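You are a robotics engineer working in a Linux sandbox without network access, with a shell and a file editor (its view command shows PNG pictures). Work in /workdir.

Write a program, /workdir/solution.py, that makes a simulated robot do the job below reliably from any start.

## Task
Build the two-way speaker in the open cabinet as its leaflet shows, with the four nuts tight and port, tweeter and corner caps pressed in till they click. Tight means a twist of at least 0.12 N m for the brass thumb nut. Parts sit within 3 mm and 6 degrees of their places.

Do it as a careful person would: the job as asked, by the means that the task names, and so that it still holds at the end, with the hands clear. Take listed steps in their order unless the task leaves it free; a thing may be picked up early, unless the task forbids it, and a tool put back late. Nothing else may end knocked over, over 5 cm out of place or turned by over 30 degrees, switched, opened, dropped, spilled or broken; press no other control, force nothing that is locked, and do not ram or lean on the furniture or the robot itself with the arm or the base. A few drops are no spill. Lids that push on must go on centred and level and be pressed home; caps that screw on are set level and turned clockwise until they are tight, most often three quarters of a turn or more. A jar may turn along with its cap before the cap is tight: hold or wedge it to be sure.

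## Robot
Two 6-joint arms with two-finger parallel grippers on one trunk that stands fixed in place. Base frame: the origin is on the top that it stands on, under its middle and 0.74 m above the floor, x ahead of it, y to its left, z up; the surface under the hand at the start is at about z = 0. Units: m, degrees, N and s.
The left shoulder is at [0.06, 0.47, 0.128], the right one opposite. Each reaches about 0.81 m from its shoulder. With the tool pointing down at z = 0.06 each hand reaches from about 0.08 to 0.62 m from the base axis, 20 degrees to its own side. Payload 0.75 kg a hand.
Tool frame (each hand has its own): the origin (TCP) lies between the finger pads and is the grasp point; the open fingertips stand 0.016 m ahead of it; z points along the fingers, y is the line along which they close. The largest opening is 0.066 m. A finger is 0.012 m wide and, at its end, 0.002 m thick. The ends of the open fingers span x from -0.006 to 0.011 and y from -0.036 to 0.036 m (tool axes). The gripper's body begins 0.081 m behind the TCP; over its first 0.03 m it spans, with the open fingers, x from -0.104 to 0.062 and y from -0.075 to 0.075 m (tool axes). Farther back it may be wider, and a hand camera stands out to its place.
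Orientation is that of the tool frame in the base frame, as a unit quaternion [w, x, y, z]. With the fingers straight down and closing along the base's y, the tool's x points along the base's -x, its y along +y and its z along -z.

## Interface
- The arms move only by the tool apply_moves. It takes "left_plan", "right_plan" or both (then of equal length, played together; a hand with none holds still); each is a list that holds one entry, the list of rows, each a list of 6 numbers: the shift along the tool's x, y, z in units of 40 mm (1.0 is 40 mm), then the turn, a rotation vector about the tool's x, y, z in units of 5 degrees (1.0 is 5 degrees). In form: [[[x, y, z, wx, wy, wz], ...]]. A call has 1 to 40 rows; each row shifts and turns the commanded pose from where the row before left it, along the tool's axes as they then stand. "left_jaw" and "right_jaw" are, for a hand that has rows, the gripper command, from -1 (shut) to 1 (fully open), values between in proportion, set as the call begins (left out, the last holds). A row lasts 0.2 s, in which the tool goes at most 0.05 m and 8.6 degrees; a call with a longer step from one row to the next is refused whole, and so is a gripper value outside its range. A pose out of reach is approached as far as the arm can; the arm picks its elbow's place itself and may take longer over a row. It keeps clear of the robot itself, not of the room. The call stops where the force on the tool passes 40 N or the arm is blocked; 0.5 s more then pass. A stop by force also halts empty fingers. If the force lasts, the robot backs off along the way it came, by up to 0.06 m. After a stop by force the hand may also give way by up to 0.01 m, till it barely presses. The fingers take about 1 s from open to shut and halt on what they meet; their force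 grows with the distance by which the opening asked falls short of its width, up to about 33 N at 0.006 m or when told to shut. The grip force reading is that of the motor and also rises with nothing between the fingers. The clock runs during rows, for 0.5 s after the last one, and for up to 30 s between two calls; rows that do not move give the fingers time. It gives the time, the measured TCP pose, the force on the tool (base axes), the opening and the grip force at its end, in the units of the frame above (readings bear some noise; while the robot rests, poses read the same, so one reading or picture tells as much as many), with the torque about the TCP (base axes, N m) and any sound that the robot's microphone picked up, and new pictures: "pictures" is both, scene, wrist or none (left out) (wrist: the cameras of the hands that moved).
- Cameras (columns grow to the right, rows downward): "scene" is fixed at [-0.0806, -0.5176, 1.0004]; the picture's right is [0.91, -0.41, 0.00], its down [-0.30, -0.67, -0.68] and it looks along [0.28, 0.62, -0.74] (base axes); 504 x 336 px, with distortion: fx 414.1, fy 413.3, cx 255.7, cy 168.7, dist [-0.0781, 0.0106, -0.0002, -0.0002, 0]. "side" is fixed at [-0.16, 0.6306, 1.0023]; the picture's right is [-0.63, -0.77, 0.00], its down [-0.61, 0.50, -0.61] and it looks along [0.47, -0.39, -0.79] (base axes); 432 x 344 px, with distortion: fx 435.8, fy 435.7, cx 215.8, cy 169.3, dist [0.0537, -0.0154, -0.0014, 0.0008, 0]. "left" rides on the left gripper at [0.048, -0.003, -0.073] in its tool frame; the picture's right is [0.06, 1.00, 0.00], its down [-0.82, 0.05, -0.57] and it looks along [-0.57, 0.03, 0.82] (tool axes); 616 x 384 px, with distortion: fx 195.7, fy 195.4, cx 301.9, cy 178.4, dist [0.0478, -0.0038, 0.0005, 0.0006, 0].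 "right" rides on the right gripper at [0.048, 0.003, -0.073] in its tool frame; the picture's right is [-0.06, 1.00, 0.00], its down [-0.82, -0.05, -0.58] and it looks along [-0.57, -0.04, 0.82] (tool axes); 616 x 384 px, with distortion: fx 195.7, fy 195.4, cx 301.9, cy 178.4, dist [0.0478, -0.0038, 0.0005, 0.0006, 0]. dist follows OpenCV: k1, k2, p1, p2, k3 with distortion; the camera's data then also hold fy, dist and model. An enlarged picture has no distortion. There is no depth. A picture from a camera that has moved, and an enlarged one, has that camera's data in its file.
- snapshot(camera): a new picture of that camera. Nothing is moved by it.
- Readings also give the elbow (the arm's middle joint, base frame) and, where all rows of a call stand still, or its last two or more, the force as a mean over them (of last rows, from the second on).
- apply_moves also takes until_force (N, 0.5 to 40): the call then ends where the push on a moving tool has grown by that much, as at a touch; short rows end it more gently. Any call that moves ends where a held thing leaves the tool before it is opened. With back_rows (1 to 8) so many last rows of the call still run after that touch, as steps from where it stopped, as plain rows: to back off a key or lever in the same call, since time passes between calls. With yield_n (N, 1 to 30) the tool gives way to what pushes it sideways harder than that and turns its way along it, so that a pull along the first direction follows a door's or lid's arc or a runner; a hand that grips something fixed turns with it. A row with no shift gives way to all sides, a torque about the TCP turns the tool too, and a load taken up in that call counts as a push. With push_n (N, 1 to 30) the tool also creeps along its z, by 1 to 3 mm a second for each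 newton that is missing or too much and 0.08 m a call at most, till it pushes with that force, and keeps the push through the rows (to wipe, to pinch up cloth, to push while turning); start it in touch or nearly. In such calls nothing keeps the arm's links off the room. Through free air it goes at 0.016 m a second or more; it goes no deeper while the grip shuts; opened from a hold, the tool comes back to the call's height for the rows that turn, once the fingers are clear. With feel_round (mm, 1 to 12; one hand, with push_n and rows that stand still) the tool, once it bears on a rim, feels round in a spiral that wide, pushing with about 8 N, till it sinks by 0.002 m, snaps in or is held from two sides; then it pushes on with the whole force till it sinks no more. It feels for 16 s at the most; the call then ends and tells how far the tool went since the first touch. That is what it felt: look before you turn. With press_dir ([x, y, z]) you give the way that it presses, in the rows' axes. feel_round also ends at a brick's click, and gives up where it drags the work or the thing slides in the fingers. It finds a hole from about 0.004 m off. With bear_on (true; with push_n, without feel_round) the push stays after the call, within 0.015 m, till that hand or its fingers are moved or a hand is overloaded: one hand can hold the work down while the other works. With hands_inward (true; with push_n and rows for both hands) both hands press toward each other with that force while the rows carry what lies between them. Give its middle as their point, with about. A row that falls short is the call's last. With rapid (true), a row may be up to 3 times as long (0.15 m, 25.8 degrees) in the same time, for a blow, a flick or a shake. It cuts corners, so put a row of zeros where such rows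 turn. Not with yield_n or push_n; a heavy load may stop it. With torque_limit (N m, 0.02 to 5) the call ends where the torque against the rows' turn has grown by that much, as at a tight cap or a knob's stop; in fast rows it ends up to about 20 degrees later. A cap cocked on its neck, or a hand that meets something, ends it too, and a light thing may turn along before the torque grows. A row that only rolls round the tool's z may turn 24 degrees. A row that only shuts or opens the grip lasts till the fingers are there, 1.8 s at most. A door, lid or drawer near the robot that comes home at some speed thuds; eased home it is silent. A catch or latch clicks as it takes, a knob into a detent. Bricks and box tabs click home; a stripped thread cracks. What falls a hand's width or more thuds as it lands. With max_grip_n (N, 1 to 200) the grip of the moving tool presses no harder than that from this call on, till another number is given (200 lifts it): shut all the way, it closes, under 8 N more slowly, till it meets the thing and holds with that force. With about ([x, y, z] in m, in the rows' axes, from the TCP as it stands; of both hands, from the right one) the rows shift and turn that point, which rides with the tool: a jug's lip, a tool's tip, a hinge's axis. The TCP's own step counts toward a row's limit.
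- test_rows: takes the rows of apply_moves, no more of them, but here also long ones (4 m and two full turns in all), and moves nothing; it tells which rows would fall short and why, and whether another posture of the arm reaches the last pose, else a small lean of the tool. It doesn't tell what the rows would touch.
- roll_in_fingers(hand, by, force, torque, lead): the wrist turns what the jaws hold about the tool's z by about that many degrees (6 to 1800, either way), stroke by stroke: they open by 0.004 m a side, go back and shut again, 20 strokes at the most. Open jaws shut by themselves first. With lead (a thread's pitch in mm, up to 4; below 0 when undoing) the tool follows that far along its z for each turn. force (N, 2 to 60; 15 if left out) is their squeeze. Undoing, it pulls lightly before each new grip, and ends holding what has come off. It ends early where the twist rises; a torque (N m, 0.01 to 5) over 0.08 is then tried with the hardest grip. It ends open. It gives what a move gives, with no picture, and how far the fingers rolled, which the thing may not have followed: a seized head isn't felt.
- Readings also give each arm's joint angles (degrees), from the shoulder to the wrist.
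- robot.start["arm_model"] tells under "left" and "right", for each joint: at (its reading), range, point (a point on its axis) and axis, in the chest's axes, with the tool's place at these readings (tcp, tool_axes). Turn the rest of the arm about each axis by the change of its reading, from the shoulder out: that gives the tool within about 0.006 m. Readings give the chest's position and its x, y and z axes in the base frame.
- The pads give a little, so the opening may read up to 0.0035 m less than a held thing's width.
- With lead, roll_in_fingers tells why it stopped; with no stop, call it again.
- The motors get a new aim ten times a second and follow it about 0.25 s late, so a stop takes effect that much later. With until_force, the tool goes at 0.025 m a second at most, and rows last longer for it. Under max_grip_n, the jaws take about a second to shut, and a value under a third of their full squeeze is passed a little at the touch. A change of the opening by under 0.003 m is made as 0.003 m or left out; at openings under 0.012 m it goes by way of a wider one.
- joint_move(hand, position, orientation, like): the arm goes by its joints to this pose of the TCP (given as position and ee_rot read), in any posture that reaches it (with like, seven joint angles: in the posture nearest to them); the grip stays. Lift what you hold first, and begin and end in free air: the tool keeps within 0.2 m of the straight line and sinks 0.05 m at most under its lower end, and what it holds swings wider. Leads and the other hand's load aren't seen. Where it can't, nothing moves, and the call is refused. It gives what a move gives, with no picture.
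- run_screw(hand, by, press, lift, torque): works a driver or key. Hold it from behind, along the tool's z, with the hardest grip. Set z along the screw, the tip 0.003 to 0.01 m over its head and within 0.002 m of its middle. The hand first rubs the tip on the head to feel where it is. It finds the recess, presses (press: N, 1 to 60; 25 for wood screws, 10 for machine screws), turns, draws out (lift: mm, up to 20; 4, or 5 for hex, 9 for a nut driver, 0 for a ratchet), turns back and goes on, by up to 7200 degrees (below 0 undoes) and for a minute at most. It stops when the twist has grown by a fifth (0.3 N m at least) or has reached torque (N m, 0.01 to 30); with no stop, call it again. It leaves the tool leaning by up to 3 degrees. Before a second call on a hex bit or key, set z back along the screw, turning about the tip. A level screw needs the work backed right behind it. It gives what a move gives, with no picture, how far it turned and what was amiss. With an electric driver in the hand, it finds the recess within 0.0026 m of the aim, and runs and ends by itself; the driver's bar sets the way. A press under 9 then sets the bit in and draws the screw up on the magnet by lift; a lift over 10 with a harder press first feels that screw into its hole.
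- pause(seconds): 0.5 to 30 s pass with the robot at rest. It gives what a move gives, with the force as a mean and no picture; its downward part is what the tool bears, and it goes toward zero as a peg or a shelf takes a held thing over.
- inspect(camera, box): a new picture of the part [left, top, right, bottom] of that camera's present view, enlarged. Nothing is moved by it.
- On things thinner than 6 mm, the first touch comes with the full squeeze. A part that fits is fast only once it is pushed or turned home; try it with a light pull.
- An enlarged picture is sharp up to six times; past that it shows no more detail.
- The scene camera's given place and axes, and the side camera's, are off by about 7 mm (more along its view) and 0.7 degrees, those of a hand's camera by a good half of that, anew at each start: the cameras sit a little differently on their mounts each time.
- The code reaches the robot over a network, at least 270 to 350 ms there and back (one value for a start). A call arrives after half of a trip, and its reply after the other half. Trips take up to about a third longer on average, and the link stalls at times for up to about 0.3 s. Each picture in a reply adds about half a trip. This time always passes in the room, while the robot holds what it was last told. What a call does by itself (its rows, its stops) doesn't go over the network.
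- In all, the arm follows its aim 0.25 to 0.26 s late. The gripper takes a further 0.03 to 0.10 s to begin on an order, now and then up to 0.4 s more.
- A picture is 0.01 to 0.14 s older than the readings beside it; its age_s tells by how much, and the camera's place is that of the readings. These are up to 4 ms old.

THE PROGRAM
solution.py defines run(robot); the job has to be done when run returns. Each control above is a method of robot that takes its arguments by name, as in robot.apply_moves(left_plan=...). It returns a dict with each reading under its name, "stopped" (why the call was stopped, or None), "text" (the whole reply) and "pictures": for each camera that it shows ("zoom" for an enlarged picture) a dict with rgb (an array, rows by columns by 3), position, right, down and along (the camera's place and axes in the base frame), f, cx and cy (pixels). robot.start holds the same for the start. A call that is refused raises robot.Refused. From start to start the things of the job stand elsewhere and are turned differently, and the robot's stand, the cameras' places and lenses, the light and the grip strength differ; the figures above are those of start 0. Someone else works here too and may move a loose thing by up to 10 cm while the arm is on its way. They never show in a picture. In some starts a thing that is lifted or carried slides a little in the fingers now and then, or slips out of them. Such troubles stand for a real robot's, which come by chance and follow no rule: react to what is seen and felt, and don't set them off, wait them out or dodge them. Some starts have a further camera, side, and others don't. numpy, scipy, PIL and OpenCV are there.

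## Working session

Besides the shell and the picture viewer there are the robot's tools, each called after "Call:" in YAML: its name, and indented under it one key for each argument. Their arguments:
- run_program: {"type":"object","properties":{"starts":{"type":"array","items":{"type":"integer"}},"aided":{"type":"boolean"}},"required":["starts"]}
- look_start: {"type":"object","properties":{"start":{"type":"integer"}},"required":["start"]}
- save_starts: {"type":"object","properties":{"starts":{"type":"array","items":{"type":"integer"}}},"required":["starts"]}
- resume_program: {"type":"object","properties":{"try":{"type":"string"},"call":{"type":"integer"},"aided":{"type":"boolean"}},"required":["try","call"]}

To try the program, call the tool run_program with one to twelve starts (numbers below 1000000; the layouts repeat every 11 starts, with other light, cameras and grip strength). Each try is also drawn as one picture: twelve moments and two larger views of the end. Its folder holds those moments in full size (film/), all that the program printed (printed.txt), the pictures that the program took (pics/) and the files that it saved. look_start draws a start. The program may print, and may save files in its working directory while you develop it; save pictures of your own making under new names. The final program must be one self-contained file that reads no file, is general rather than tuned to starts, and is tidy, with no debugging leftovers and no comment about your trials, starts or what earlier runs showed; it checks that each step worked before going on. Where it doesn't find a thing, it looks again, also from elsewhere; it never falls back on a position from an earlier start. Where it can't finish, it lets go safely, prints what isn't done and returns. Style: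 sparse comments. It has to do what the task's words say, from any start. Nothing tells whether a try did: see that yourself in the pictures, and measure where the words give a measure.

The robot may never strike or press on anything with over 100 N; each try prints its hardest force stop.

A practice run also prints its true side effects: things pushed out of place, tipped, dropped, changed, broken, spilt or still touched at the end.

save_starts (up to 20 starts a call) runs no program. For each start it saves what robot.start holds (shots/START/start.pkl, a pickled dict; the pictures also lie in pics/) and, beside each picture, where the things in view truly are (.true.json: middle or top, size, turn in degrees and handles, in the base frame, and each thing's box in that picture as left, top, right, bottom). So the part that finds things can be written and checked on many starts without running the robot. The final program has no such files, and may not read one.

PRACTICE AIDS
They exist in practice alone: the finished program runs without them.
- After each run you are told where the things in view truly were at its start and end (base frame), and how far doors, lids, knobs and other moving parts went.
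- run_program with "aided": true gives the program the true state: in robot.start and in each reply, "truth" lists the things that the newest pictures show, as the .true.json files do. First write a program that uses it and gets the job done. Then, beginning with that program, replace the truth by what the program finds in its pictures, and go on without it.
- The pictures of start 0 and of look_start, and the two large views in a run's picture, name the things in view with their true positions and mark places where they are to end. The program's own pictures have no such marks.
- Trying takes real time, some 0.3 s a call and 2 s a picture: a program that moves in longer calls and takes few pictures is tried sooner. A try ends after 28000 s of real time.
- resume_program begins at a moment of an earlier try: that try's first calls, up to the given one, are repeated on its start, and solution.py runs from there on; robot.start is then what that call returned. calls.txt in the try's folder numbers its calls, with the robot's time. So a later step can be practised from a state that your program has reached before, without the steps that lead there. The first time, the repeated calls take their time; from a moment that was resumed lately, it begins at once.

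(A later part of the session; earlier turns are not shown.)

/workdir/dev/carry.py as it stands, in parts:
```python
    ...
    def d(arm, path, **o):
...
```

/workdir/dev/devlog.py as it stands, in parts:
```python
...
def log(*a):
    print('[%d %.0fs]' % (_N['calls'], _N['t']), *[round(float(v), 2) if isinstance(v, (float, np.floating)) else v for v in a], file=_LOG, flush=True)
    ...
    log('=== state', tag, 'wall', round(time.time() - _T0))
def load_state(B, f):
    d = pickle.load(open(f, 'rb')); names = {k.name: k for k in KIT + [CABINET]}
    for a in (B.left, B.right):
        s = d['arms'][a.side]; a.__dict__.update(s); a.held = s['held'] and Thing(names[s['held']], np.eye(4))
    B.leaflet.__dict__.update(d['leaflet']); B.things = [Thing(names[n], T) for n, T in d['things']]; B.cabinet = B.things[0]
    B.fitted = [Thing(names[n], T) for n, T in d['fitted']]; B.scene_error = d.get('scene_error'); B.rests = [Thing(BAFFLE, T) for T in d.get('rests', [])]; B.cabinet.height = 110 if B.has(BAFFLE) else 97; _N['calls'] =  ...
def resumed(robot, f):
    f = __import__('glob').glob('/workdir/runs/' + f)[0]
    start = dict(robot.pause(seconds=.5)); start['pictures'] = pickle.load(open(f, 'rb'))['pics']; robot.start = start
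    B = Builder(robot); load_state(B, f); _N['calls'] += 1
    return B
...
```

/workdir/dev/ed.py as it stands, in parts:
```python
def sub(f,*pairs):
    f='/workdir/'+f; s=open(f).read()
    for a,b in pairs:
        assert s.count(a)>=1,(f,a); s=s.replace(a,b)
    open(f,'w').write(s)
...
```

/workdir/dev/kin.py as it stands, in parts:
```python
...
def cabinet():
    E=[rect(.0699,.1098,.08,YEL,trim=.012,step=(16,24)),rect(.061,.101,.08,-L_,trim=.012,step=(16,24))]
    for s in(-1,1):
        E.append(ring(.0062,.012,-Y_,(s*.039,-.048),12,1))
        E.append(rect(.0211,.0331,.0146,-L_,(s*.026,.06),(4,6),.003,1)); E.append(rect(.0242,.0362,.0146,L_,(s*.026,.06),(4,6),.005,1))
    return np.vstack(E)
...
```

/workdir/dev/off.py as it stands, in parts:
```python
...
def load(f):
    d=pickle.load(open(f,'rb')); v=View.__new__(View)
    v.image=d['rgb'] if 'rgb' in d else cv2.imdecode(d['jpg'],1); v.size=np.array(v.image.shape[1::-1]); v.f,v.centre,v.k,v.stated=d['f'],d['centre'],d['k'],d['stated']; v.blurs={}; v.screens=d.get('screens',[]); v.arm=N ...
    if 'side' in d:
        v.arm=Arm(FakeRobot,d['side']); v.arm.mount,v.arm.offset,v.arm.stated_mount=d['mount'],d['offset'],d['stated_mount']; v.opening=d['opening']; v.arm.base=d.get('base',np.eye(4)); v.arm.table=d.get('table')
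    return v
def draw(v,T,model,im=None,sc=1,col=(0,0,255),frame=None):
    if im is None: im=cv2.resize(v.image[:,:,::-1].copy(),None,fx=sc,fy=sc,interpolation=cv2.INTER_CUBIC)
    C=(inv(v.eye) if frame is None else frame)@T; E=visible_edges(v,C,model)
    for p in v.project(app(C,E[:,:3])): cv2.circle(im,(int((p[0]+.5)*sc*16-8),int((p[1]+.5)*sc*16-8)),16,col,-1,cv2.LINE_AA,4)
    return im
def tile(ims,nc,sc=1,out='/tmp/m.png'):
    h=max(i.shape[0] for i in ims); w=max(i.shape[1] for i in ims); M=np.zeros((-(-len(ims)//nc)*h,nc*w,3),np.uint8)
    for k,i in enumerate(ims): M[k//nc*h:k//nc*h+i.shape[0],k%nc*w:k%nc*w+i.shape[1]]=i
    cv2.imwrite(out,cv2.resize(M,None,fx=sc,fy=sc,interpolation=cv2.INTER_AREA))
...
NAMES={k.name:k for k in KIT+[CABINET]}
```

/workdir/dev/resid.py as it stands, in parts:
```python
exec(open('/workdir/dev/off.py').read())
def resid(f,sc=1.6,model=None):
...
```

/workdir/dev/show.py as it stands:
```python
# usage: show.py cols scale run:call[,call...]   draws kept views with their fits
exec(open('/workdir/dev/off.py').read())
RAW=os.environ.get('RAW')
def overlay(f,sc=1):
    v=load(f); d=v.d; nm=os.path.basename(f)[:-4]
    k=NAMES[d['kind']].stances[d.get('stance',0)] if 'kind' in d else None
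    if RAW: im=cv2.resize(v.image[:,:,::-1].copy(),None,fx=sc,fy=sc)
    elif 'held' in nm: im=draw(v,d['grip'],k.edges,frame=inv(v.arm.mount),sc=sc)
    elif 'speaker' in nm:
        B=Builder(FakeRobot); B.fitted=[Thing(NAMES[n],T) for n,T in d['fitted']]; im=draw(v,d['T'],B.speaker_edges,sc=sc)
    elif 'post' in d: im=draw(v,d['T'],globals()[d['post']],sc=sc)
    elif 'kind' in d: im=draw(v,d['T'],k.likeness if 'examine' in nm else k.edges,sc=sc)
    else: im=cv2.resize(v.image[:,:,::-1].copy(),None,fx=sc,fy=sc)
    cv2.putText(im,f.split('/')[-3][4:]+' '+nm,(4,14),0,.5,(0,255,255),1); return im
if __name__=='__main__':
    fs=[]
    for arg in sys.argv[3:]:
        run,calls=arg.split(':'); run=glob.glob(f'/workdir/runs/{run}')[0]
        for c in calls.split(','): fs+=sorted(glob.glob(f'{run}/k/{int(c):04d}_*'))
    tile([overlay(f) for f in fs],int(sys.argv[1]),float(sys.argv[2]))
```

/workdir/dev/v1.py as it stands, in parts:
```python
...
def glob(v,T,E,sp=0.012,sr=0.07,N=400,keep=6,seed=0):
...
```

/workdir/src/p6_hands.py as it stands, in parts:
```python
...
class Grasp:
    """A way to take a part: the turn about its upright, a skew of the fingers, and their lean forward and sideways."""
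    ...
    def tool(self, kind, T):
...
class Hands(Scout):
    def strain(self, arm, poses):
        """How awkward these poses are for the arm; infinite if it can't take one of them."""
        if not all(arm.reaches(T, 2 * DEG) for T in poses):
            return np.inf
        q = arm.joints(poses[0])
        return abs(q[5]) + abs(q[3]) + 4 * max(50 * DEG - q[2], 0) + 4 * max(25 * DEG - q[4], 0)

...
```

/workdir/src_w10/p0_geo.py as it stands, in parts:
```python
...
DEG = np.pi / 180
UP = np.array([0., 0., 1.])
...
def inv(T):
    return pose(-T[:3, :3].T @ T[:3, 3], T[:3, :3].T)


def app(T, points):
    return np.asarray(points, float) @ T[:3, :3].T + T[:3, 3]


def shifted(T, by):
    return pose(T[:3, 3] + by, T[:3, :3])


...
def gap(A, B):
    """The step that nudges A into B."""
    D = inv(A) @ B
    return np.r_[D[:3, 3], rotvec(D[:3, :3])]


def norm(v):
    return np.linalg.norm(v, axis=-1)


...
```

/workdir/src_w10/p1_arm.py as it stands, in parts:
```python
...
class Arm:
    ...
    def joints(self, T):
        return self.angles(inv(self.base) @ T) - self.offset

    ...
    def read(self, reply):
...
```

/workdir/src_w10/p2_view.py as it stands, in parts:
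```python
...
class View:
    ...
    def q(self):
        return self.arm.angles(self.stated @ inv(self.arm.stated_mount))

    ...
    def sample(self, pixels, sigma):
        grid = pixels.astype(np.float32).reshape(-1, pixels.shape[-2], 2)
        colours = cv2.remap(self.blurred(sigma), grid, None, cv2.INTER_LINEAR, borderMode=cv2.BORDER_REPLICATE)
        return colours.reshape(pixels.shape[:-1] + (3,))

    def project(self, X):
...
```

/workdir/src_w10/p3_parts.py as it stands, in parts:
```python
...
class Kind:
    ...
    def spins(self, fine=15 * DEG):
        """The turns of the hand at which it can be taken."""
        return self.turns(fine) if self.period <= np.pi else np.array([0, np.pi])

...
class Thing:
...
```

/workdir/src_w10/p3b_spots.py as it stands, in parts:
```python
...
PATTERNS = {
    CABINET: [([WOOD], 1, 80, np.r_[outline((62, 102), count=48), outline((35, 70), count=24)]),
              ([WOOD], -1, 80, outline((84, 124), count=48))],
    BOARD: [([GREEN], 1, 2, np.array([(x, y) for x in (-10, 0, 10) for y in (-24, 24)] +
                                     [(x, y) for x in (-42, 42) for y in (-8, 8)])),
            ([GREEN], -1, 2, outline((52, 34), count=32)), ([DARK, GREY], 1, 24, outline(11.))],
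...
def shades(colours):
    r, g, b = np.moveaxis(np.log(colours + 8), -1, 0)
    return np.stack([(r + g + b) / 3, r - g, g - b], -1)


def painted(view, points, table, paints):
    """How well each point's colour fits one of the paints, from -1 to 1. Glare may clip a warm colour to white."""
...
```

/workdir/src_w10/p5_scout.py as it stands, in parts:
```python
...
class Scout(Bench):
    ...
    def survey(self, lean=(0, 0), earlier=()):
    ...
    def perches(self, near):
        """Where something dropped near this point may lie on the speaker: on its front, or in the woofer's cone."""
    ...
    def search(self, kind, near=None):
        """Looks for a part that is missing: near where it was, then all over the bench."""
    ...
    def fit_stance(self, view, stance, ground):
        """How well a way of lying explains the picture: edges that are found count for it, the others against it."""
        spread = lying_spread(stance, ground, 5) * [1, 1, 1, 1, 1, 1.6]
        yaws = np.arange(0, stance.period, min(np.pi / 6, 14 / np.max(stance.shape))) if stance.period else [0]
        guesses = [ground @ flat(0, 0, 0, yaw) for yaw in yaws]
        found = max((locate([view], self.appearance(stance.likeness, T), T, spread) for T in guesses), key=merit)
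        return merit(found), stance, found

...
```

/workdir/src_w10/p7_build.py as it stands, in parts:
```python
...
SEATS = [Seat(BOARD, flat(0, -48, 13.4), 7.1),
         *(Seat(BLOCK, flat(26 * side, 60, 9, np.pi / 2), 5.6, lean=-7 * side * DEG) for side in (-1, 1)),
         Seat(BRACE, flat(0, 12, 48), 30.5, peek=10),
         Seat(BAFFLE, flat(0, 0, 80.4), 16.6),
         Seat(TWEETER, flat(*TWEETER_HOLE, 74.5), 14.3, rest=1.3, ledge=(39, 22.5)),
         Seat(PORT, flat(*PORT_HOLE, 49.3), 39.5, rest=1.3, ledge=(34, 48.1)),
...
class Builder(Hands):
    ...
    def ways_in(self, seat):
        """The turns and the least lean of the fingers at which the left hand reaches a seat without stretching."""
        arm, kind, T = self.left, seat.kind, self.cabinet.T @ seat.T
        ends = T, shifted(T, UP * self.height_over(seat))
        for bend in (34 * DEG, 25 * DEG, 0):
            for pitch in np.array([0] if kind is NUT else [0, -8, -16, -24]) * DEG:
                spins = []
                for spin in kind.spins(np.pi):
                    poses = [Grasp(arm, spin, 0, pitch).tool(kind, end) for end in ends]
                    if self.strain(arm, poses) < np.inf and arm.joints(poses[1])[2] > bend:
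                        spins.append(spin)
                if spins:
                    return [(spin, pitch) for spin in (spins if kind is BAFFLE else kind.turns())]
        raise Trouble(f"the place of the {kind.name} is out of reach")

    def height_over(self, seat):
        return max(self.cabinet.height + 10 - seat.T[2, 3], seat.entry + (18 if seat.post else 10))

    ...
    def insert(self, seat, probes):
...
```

View /tmp/m.png

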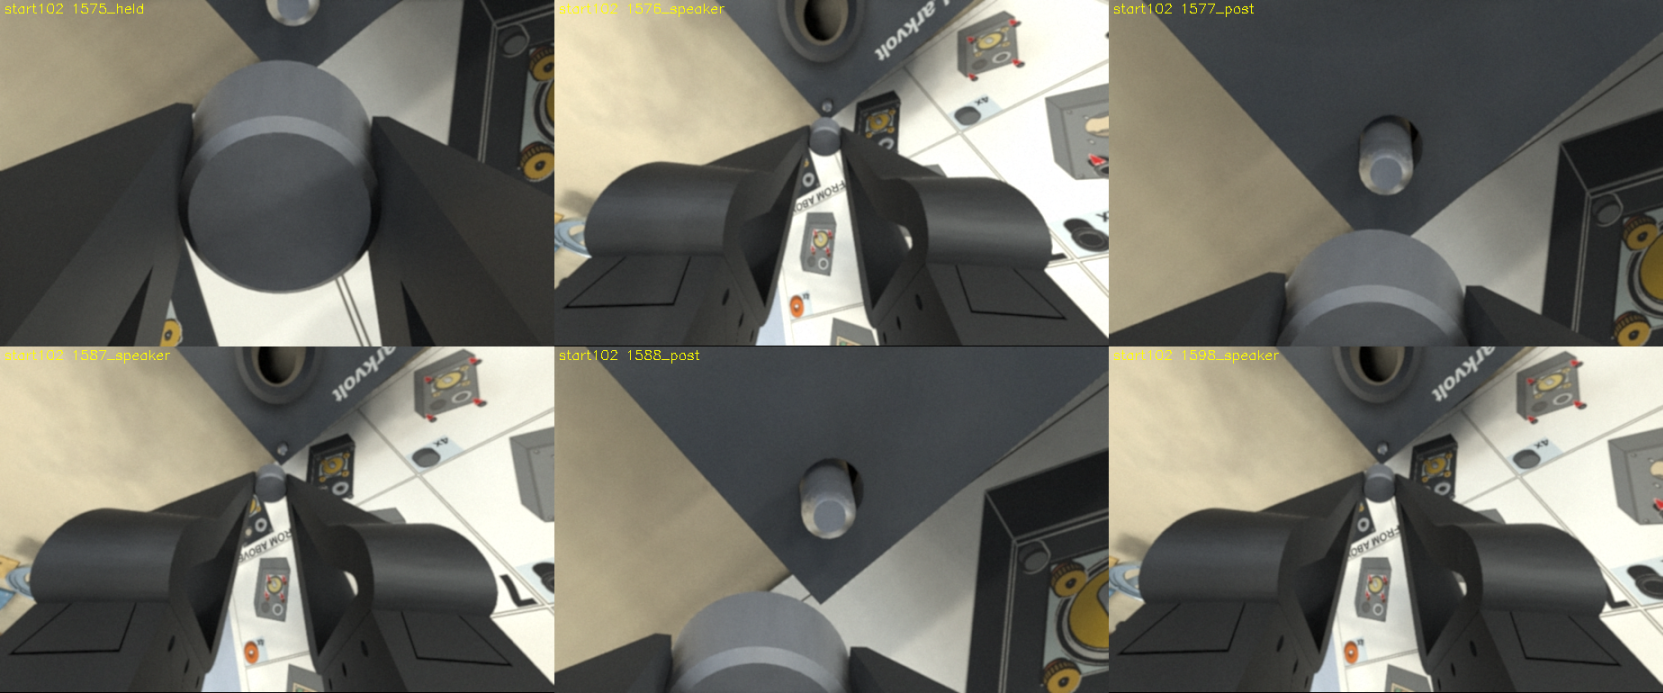

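```bash
cd /workdir && python3 - <<'E'
import glob,re,numpy as np
np.set_printoptions(precision=1,suppress=True,linewidth=200)
R=[]
for f in sorted(glob.glob('runs/02[8]_*/log.txt')+glob.glob('runs/03[036]_*/log.txt')+glob.glob('runs/04[12]_*/log.txt')):
    L=open(f).read().splitlines(); q=None; pitch=None; sp=None; n=0
    for l in L:
        if '] take' in l: pitch=float(re.search(r'pitch (\S+)',l)[1])
        if '] speaker' in l: sp=[float(x) for x in re.findall(r'\[([^\]]*)\]',l)[1].split()]
        if ' settle' in l: q=[float(x) for x in re.findall(r'\[([^\]]*)\]',l)[3].split()]
        if '] lower 1.4' in l:
            a=re.findall(r'\[([^\]]*)\]',l); m=[float(x) for x in a[1].split()]; F=[float(x) for x in a[2].split(',')]
            n+=1
            if n<9: R.append((q[2],f[5:-8],a[0],pitch,np.array(q),np.array(m),np.array(F),np.array(sp[:2])))
R.sort(key=lambda r:r[0])
for r in R[:42]: print(*r[1:])
print(len(R), sum(r[5][2]>3.2 for r in R))
E
```

```text
036_start91 1263 2344s -8.0 [ 36.3  49.4  33.4  -0.5  85.8 -10.2] [1.  0.4 6.6] [12.1 -9.6  4.7] [-1.8  5.7]
042_start102 1663 3150s 0.0 [37.3 48.3 35.6 -1.8 93.6 -5.9] [0.8 0.1 6.7] [12.9 -8.9  5.9] [-0.9 -1.7]
036_start91 1249 2322s -8.0 [36.8 47.1 37.7 -0.3 83.6 -9.1] [0.3 0.2 6.2] [11.9 -9.9  4.8] [0.7 4. ]
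042_start102 1624 3081s 0.0 [37.5 46.9 38.  -1.7 91.2 -5.6] [1.5 0.1 6.4] [11.  -9.7  4.1] [-0.7 -1.6]
042_start102 1607 3057s 0.0 [37.3 46.4 39.  -1.8 90.8 -5.3] [0.1 0.1 6.5] [12.2 -8.9  5.8] [-0.7  1.8]
042_start102 1593 3036s 0.0 [37.6 46.3 39.2 -1.9 91.  -5.3] [0.5 0.2 6.2] [10.9 -9.5  5.6] [-2.8  6.3]
042_start102 1582 3020s 0.0 [38.2 45.  41.2 -2.  90.  -5. ] [0.6 0.1 5.4] [10.5 -7.8  5.2] [1.9 1.3]
036_start82 1214 2300s 0.0 [ 40.   44.1  43.2  -2.8  91.7 -18.2] [ 0.1 -0.2 -0.5] [-1.4  1.4  1.6] [-0.   0.4]
033_start81 1378 2480s -8.0 [37.6 39.2 52.2  1.5 80.4 -6.9] [-0.4  0.8  4.6] [ 9.9 -9.3  4.1] [ 0.5 -0.2]
033_start81 1389 2495s -8.0 [37.6 39.3 52.2  1.4 80.4 -7. ] [ 0.2  0.1 -0.6] [ 6.1 -3.7 10.7] [0.4 0.5]
030_start64 1087 2001s 0.0 [41.  38.4 53.3 -2.4 89.  -5.2] [0.2 0.3 2. ] [ 7.6 -6.4  1.1] [0.3 0.3]
036_start93 1125 2160s 0.0 [ 41.   37.9  53.8  -3.   88.6 -12.1] [ 0.2  0.1 -0.3] [ 4.6 -3.   7.3] [0.3 0.5]
033_start75 1174 2174s 0.0 [41.3 38.1 53.9 -2.2 88.1 -4.6] [-0.   0.1 -0.6] [-6.6  4.2 -0.4] [0.1 0. ]
036_start86 1206 2170s 0.0 [41.4 37.8 54.1 -2.3 87.9 -4.7] [ 0.2 -0.4  3. ] [11.2 -8.6  1.6] [0.6 0.5]
041_start97 1156 2150s 0.0 [41.3 37.5 54.7 -2.3 88.6 -5.6] [ 0.2 -0.1 -0.8] [10.  -7.6  3.6] [0.2 0.6]
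036_start91 1301 2413s -16.0 [ 36.6  37.5  54.8   0.8  68.7 -11.1] [ 0.8  0.3 -0.7] [ 6.1 -3.5 11.8] [-0.2  0.3]
030_start60 1200 2157s 0.0 [ 40.7  37.6  55.2  -2.7  87.4 -11.7] [0.1 0.6 0. ] [-0.4 -1.4  2.6] [ 0.4 -0.1]
041_start104 1197 2246s 0.0 [ 41.3  37.5  55.2  -3.4  88.4 -13.2] [-0.4 -0.   0.7] [ 3.  -1.6  3.7] [0.5 0.3]
030_start61 1257 2331s 0.0 [41.4 37.2 55.8 -2.4 86.6 -0.7] [-0.3  0.   0.2] [-6.9  6.7 -1.3] [ 0.3 -0.1]
028_start48 1170 2209s 0.0 [40.5 36.7 56.   0.4 85.6 -3.5] [ 0.1 -0.2 -0.2] [ 3.4 -2.8  4.5] [0.4 0.1]
041_start102 1069 2000s -8.0 [38.4 37.  56.3 -0.4 74.8 -8.2] [ 0.3  0.1 -0.8] [ 2.1 -2.4  2.7] [0.7 0.2]
030_start69 1141 2102s -8.0 [38.5 36.6 56.5 -0.8 74.2 -7.7] [ 0.4  0.2 -0.9] [-0.1  0.8  1.2] [0.4 0.4]
033_start72 1100 1961s 0.0 [41.6 36.7 56.6 -3.1 86.4 -3.3] [ 0.1 -0.   3.2] [ 9.4 -8.5  1.2] [ 0.3 -0.4]
033_start71 1226 2187s 0.0 [ 41.1  36.2  57.   -3.2  86.7 -13.4] [0.3 0.7 4. ] [-3.4  1.9  5.7] [0.1 0.2]
033_start71 1237 2202s 0.0 [ 41.1  36.6  57.   -3.1  86.5 -13.2] [ 0.1 -0.2  0.7] [10.  -8.6  1.6] [ 0.7 -0.5]
036_start83 1208 2301s 0.0 [41.4 36.1 57.6 -2.5 85.7 -2.3] [0.5 0.2 1.1] [ 2.  -0.9  3.3] [0.1 0.1]
041_start103 1153 2050s 0.0 [40.6 35.8 57.7  0.2 85.3 -4.4] [ 0.1 -0.1  1.9] [0.6 0.3 4.7] [0.2 0.6]
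030_start70 1193 2138s 0.0 [40.2 35.7 58.   0.2 85.3 -3. ] [-0.2  0.3 -0.4] [ 3.8 -3.4  6.6] [0.7 0.8]
041_start105 1161 2141s 0.0 [41.9 35.9 58.1 -3.  85.8 -2.1] [0.3 0.2 2.6] [ 1.  -1.2  3.8] [-0.1  0.6]
036_start91 1202 2244s 0.0 [26.3 35.  59.5 -1.9 81.9 69.8] [-0.1  0.5 -0.7] [ 5.2 -2.3  8. ] [-0.6  0.5]
036_start90 1155 2159s 0.0 [39.3 33.7 61.6  2.1 84.3 -5.4] [0.4 0.3 1.3] [ 1.9 -0.2  2.9] [0.1 0.4]
033_start76 1146 2083s 0.0 [ 33.5  33.3  61.7   2.4  86.  -12.2] [0.1 0.2 1.6] [-0.3 -0.9  2.9] [0.3 0.8]
033_start79 1063 1998s 0.0 [39.7 33.1 62.6  1.6 83.5 -5.1] [-0.1  0.2  1.4] [-0.3 -0.2  2.1] [0.3 0.1]
041_start94 1307 2375s 0.0 [41.2 33.2 62.6 -2.3 82.3 -4. ] [ 0.1 -0.3  1.4] [10.  -8.   1.1] [0.2 0.1]
030_start68 1101 2051s 0.0 [39.3 33.  63.1  2.8 82.6 -6.1] [-0.4  0.2 -1.1] [-3.4  2.8  2.9] [0.3 0.2]
036_start87 1084 1959s 0.0 [ 34.2  32.4  63.3   2.6  85.6 -13.3] [-0.2  0.1  0.4] [ 0.8 -0.6  2. ] [ 0.6 -0.6]
041_start98 1253 2286s 0.0 [ 34.   32.6  63.3   2.1  86.3 -13.5] [-0.1 -0.4 -0.3] [-0.8  0.6  2.5] [0.5 0.1]
041_start101 1197 2177s 0.0 [39.7 32.  64.2  2.1 82.5 -5.5] [0.6 0.6 4. ] [-3.3  2.6  5.9] [ 0.1 -0.1]
041_start101 1214 2202s 0.0 [39.6 32.1 64.2  2.3 82.3 -5.7] [-0.3 -0.4  1.1] [-2.3  1.5 -0.2] [ 0.6 -0.8]
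036_start82 1127 2148s 0.0 [28.2 31.8 64.8 -3.8 84.  60.4] [-0.2  0.3 -0.5] [ 3.5 -2.4  8. ] [-0.   0.3]
033_start80 1095 2076s 0.0 [41.4 31.8 64.9 -1.6 79.5 -6. ] [ 0.1 -0.2  1.6] [ 8.  -8.3  1.1] [ 0.3 -0.3]
033_start81 1339 2421s 0.0 [26.5 30.2 67.8  0.  81.9 72.2] [ 0.1 -0.7  1.2] [-1.4  1.   0.9] [-0.7  0.7]
232 13
```

View /workdir/runs/042_start102/film.png

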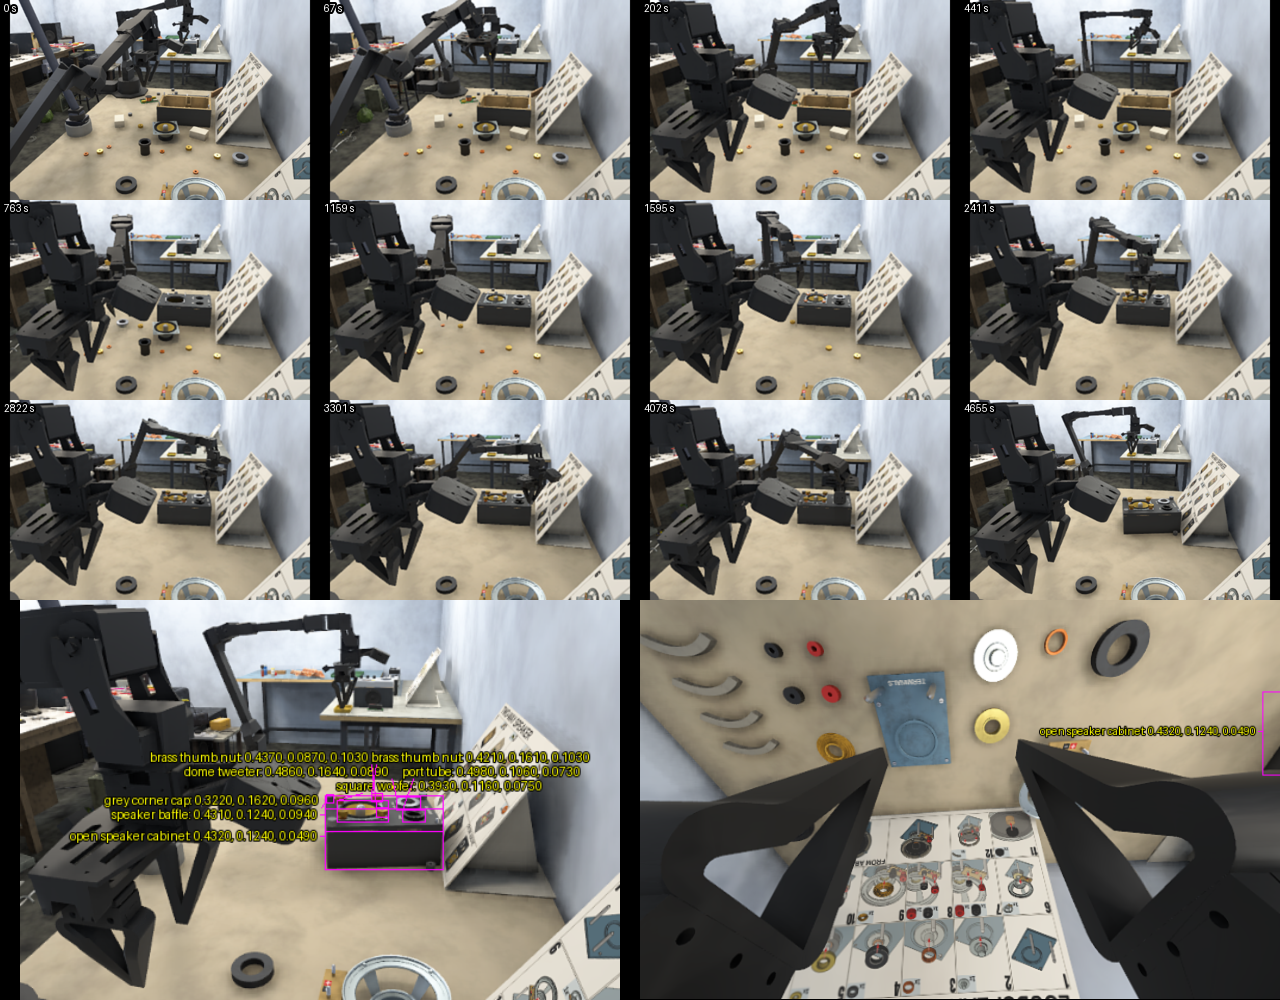

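```bash
cd /workdir && cat > /tmp/w.py <<'E'
exec(open('/workdir/dev/off.py').read())
exec(open('/workdir/dev/devlog.py').read().split("def load_state")[1].join(["def load_state",""]).split("def resumed")[0]); _N={}
for f in sorted(glob.glob('/workdir/runs/041_*/st/*survey.pkl'))+glob.glob('/workdir/runs/042_start102/st/1499*'):
    B=Builder(FakeRobot); load_state(B,f); row=[]
    for seat in SEATS:
        B.cabinet.height=110 if SEATS.index(seat)>4 else 97
        w=B.ways_in(seat); T=B.cabinet.T@seat.T; best=None
        for spin in seat.kind.spins(np.pi):
            P=[Grasp(B.left,spin,0,w[0][1]).tool(seat.kind,e) for e in (T,shifted(T,UP*B.height_over(seat)))]
            if B.strain(B.left,P)<np.inf: best=max(best or (0,0),tuple(B.left.joints(p)[2]/DEG for p in P))
        if best[0]<75 or w[0][1]: row.append('%s %.0f:%.0f/%.0f'%(seat.kind.name.split()[-1],w[0][1]/DEG,*best))
    print(f[14:27],*row,sep=' | ')
E
python3 /tmp/w.py
```

```text
041_start100/
041_start101/ | cap 0:63/58
041_start102/ | block 0:74/62 | port 0:66/53 | cap 0:72/68 | cap -8:56/50
041_start103/ | cap 0:58/52
041_start104/ | cap 0:58/52
041_start105/ | cap 0:56/51
041_start94/s | cap 0:56/51
041_start95/s | cap 0:70/66
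041_start96/s | cap 0:70/66
041_start97/s | port 0:74/62 | cap 0:52/46
041_start98/s | cap 0:65/60
041_start99/s
042_start102/ | port 0:69/56 | cap 0:44/36
```

```bash
cd /workdir && python3 - <<'E'
import sys; sys.path.insert(0,'dev')
from ed import *
sub('src/p7_build.py',("for bend in (34 * DEG, 25 * DEG, 0):","for bend in (54 * DEG, 45 * DEG, 0):"),("[0, -8, -16, -24]) * DEG","[0, -8, -16, -24, -32]) * DEG"),("arm.joints(poses[1])[2] > bend","arm.joints(poses[0])[2] > bend"))
E
python3 /tmp/w.py; ls runs/042_start97/k | awk -F_ '$1>=852 && $1<=884' | tr '\n' ' '; python3 dev/show.py 3 .9 042_start97:855,857,864,880 042_start95:1067,1076,1104,1123,1143
```

```text
041_start100/
041_start101/ | cap 0:63/58
041_start102/ | block 0:74/62 | port 0:66/53 | cap 0:72/68 | cap -8:56/50
041_start103/ | cap 0:58/52
041_start104/ | cap 0:58/52
041_start105/ | cap 0:56/51
041_start94/s | cap 0:56/51
041_start95/s | cap 0:70/66
041_start96/s | cap 0:70/66
041_start97/s | port 0:74/62 | cap -8:66/61
041_start98/s | cap 0:65/60
041_start99/s
042_start102/ | port 0:69/56 | cap -8:60/55
0853_s.pkl 0855_perch.pkl 0857_examine.pkl 0860_speaker.pkl 0862_speaker.pkl 0864_sight.pkl 0866_s.pkl 0868_perch.pkl 0870_examine.pkl 0872_sight.pkl 0874_s.pkl 0876_perch.pkl 0878_examine.pkl 0880_sight.pkl 0883_sight.pkl 
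```

View /tmp/m.png

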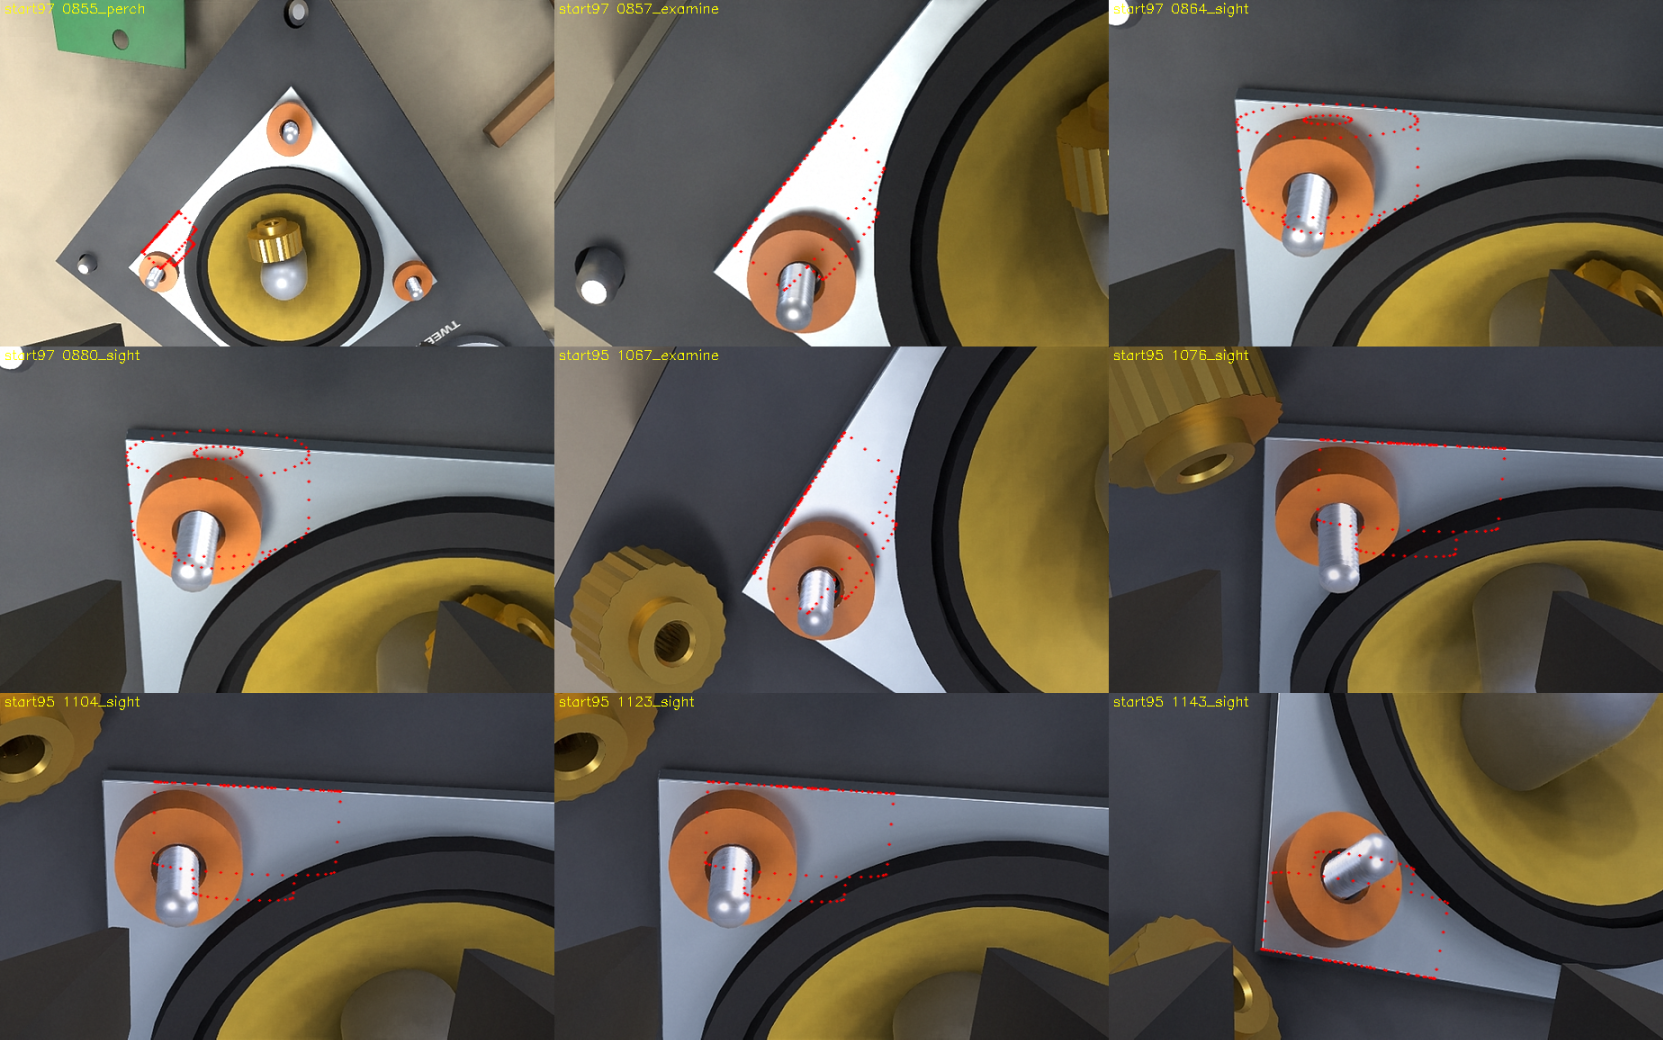

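```bash
cd /workdir && nproc; ls runs/*/k/*_perch.pkl | awk -F/ '{c[$2]=c[$2]" "substr($4,1,4)} END{for(k in c)print k,c[k]}' | sort | cut -c1-220; cat > /tmp/p1.py <<'E'
exec(open('/workdir/dev/off.py').read())
cv2.setNumThreads(1)
from multiprocessing import Pool
def one(f):
    v=load(f); d=v.d; kind=NAMES[d['kind']]
    B=Builder(FakeRobot); B.cabinet.T=d['cab']; B.fitted=[Thing(NAMES[n],T) for n,T in d['fitted']]
    R=[]
    for T in B.perches(d['near']):
        for st in kind.stances:
            m,_,found=B.fit_stance(v,st,T)
            paints,_,z,pts=PATTERNS[st][0]; P=app(found.T,np.c_[pts,np.full(len(pts),z)])
            sh=np.median(shades(v.sample(v.project(app(inv(v.eye),P)),.8))-v.arm.table,0)
            R.append((m,found.share,kind.stances.index(st),found.T,painted(v,P,v.arm.table,paints).mean(),sh,gap(T,found.T)[2]))
    R.sort(key=lambda r:-r[0]); return f,R
fs=sys.argv[1:]
out=Pool(4).map(one,fs,1); pickle.dump(out,open('/tmp/p1.pkl','wb')); ims=[]
for f,R in out:
    v=load(f); kind=NAMES[v.d['kind']]; print(f[5:],kind.name); shown=[]; im=None
    for m,s,k,T,p,sh,dz in R:
        if len(shown)<4 and all(norm(T[:3,3]-o)>10 for o in shown):
            im=draw(v,T,kind.stances[k].likeness,im,col=[(0,0,255),(0,255,0),(255,100,0),(255,0,255)][len(shown)])
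            shown.append(T[:3,3]); print('   %4.0f %.2f st%d'%(m,s,k),gap(v.d['cab'],T)[:3].round(),'paint %.2f'%p,sh,'dz %.1f'%dz)
    cv2.putText(im,f[5:],(4,14),0,.5,(0,255,255),1); ims.append(im)
tile(ims,3,1)
E
```

```text
2
029_start44  0132 0205 0310 0361 0382 0469 0553 0613 0718
029_start51  0113 0200 0230 0238 0395 0470 0538 0633 0705 0721 0916 0969
033_start77  0390
033_start78  0444
040_start83  0605
040_start86  0569
042_start102  1312 2049 2062 2093 2111 2141 2178 2195 2218 2226 2249
042_start95  0568 1065 1100 1119 1155
042_start97  0684 0855 0868 0876 0887 0895 0907 0932 0946 0954 0962 0970 0981 0989 0997 1007 1017 1025 1033 1041 1082 1116 1124 1148 1176 1212 1239 1252 1283 1312 1337 1360 1368 1397 1437 1462 1476 1503 1528 1570 1602 16
042_start98  0506
```

```bash
cd /workdir && sed -i 's/Pool(4)/Pool(2)/' /tmp/p1.py && export OMP_NUM_THREADS=1 OPENBLAS_NUM_THREADS=1; time python3 /tmp/p1.py runs/042_start97/k/{0855,1283,0684}_perch.pkl runs/042_start95/k/{1065,0568}_perch.pkl runs/042_start102/k/{1312,2049}_perch.pkl runs/033_start78/k/0444_perch.pkl runs/029_start51/k/0230_perch.pkl
```

```text
042_start97/k/0855_perch.pkl thumb nut
     29 0.71 st1 [-37. -81.  92.] paint -1.00 [-0.07  0.31  0.2 ] dz -0.5
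     25 0.69 st1 [ 23. -80.  88.] paint -1.00 [ 0.36 -0.06 -0.13] dz -0.4
     23 0.69 st1 [-41. -10.  93.] paint -1.00 [-0.34  0.22  0.04] dz -0.1
     12 0.64 st1 [-41. -70.  93.] paint -1.00 [ 0.35 -0.06 -0.13] dz -0.2
042_start97/k/1283_perch.pkl corner cap
     42 0.79 st1 [-40. -20.  93.] paint 0.88 [ 0.07 -0.11 -0.17] dz 0.1
     42 0.79 st1 [ 32. -80.  92.] paint -0.62 [0.06 0.18 0.15] dz -1.2
     39 0.78 st1 [ -11. -120.   90.] paint -1.00 [-0.2  0.   0. ] dz 1.5
     38 0.77 st1 [-41. -67.  93.] paint 0.43 [ 0.36 -0.06 -0.13] dz 0.5
042_start97/k/0684_perch.pkl washer
     40 0.91 st0 [-38. -77.  93.] paint 1.00 [-0.6   0.46  0.49] dz 0.4
     35 0.82 st0 [ 47. -97.  89.] paint 0.97 [0.01 0.27 0.23] dz 0.1
    -20 0.48 st0 [37. -4. 94.] paint -1.00 [ 0.17 -0.12 -0.16] dz 1.0
    -26 0.44 st0 [ -6. -47.  79.] paint -1.00 [-0.74 -0.01  0.02] dz 0.9
042_start95/k/1065_perch.pkl thumb nut
     42 0.91 st0 [-39. -78.  95.] paint 0.81 [-0.54  0.13  0.63] dz 2.5
     25 0.69 st1 [ 27. -80.  94.] paint -1.00 [ 0.12 -0.02 -0.08] dz 1.0
     18 0.67 st1 [  51. -104.   89.] paint 0.62 [-0.49  0.15  0.58] dz 0.6
     12 0.64 st1 [-18. -80.  93.] paint -1.00 [-0.07 -0.12 -0.16] dz 0.3
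042_start95/k/0568_perch.pkl washer
     35 0.87 st0 [-38. -98.  90.] paint 1.00 [-0.15  0.44  0.52] dz 0.9
    -22 0.46 st0 [ -6. -43.  79.] paint -1.00 [-0.2  -0.04 -0.09] dz 2.3
    -24 0.43 st0 [  7. -33.  79.] paint -1.00 [ 0.1  -0.1  -0.19] dz 0.5
    -25 0.27 st0 [ -49. -109.   89.] paint -0.50 [-0.66 -0.07 -0.18] dz 0.3
042_start102/k/1312_perch.pkl corner cap
     42 1.00 st0 [-59. -85.  91.] paint 1.00 [-0.29 -0.08 -0.17] dz -2.0
     40 0.78 st1 [-18. -80.  92.] paint 0.18 [ 0.21 -0.05 -0.16] dz -0.7
     40 0.78 st1 [-41. -57.  93.] paint 0.36 [-0.   -0.11 -0.15] dz -0.3
     39 0.78 st1 [-41. -26.  94.] paint 0.21 [-0.24 -0.08 -0.15] dz 1.0
042_start102/k/2049_perch.pkl corner cap
     38 0.80 st1 [ 76. 102.  89.] paint -0.17 [-0.08 -0.05 -0.1 ] dz 0.5
     36 0.76 st1 [14.  1. 88.] paint 0.38 [ 0.19 -0.07 -0.15] dz -0.6
     23 0.70 st1 [76. 70. 89.] paint -1.00 [-0.43  0.01  0.03] dz 0.5
     20 0.72 st0 [-60.  99.  89.] paint -0.60 [-0.56 -0.09 -0.19] dz 0.1
033_start78/k/0444_perch.pkl washer
     40 0.85 st0 [-39. -78.  93.] paint 0.66 [-0.14  0.34  0.3 ] dz 0.4
     30 0.78 st0 [ -13. -104.   89.] paint 1.00 [-0.22  0.39  0.45] dz -0.0
    -22 0.27 st0 [29.  1. 93.] paint -0.44 [ 0.09 -0.11 -0.16] dz 0.0
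    -26 0.22 st0 [ 48. -24.  89.] paint -0.62 [-0.46 -0.11 -0.17] dz 0.1
029_start51/k/0230_perch.pkl port
     38 0.76 st0 [-33.  53.  83.] paint -1.00 [ 0.16 -0.1  -0.21] dz -5.5
     20 0.72 st0 [-25.  59.  89.] paint -1.00 [ 0.16 -0.1  -0.21] dz -0.3
     -3 0.59 st1 [-48.  48.  88.] paint 0.38 [-0.73 -0.09 -0.2 ] dz -0.4
     -4 0.59 st1 [-50.  14.  88.] paint 0.91 [-0.54 -0.09 -0.19] dz -0.6
real	3m50.948s
user	6m1.491s
sys	0m6.532s
```

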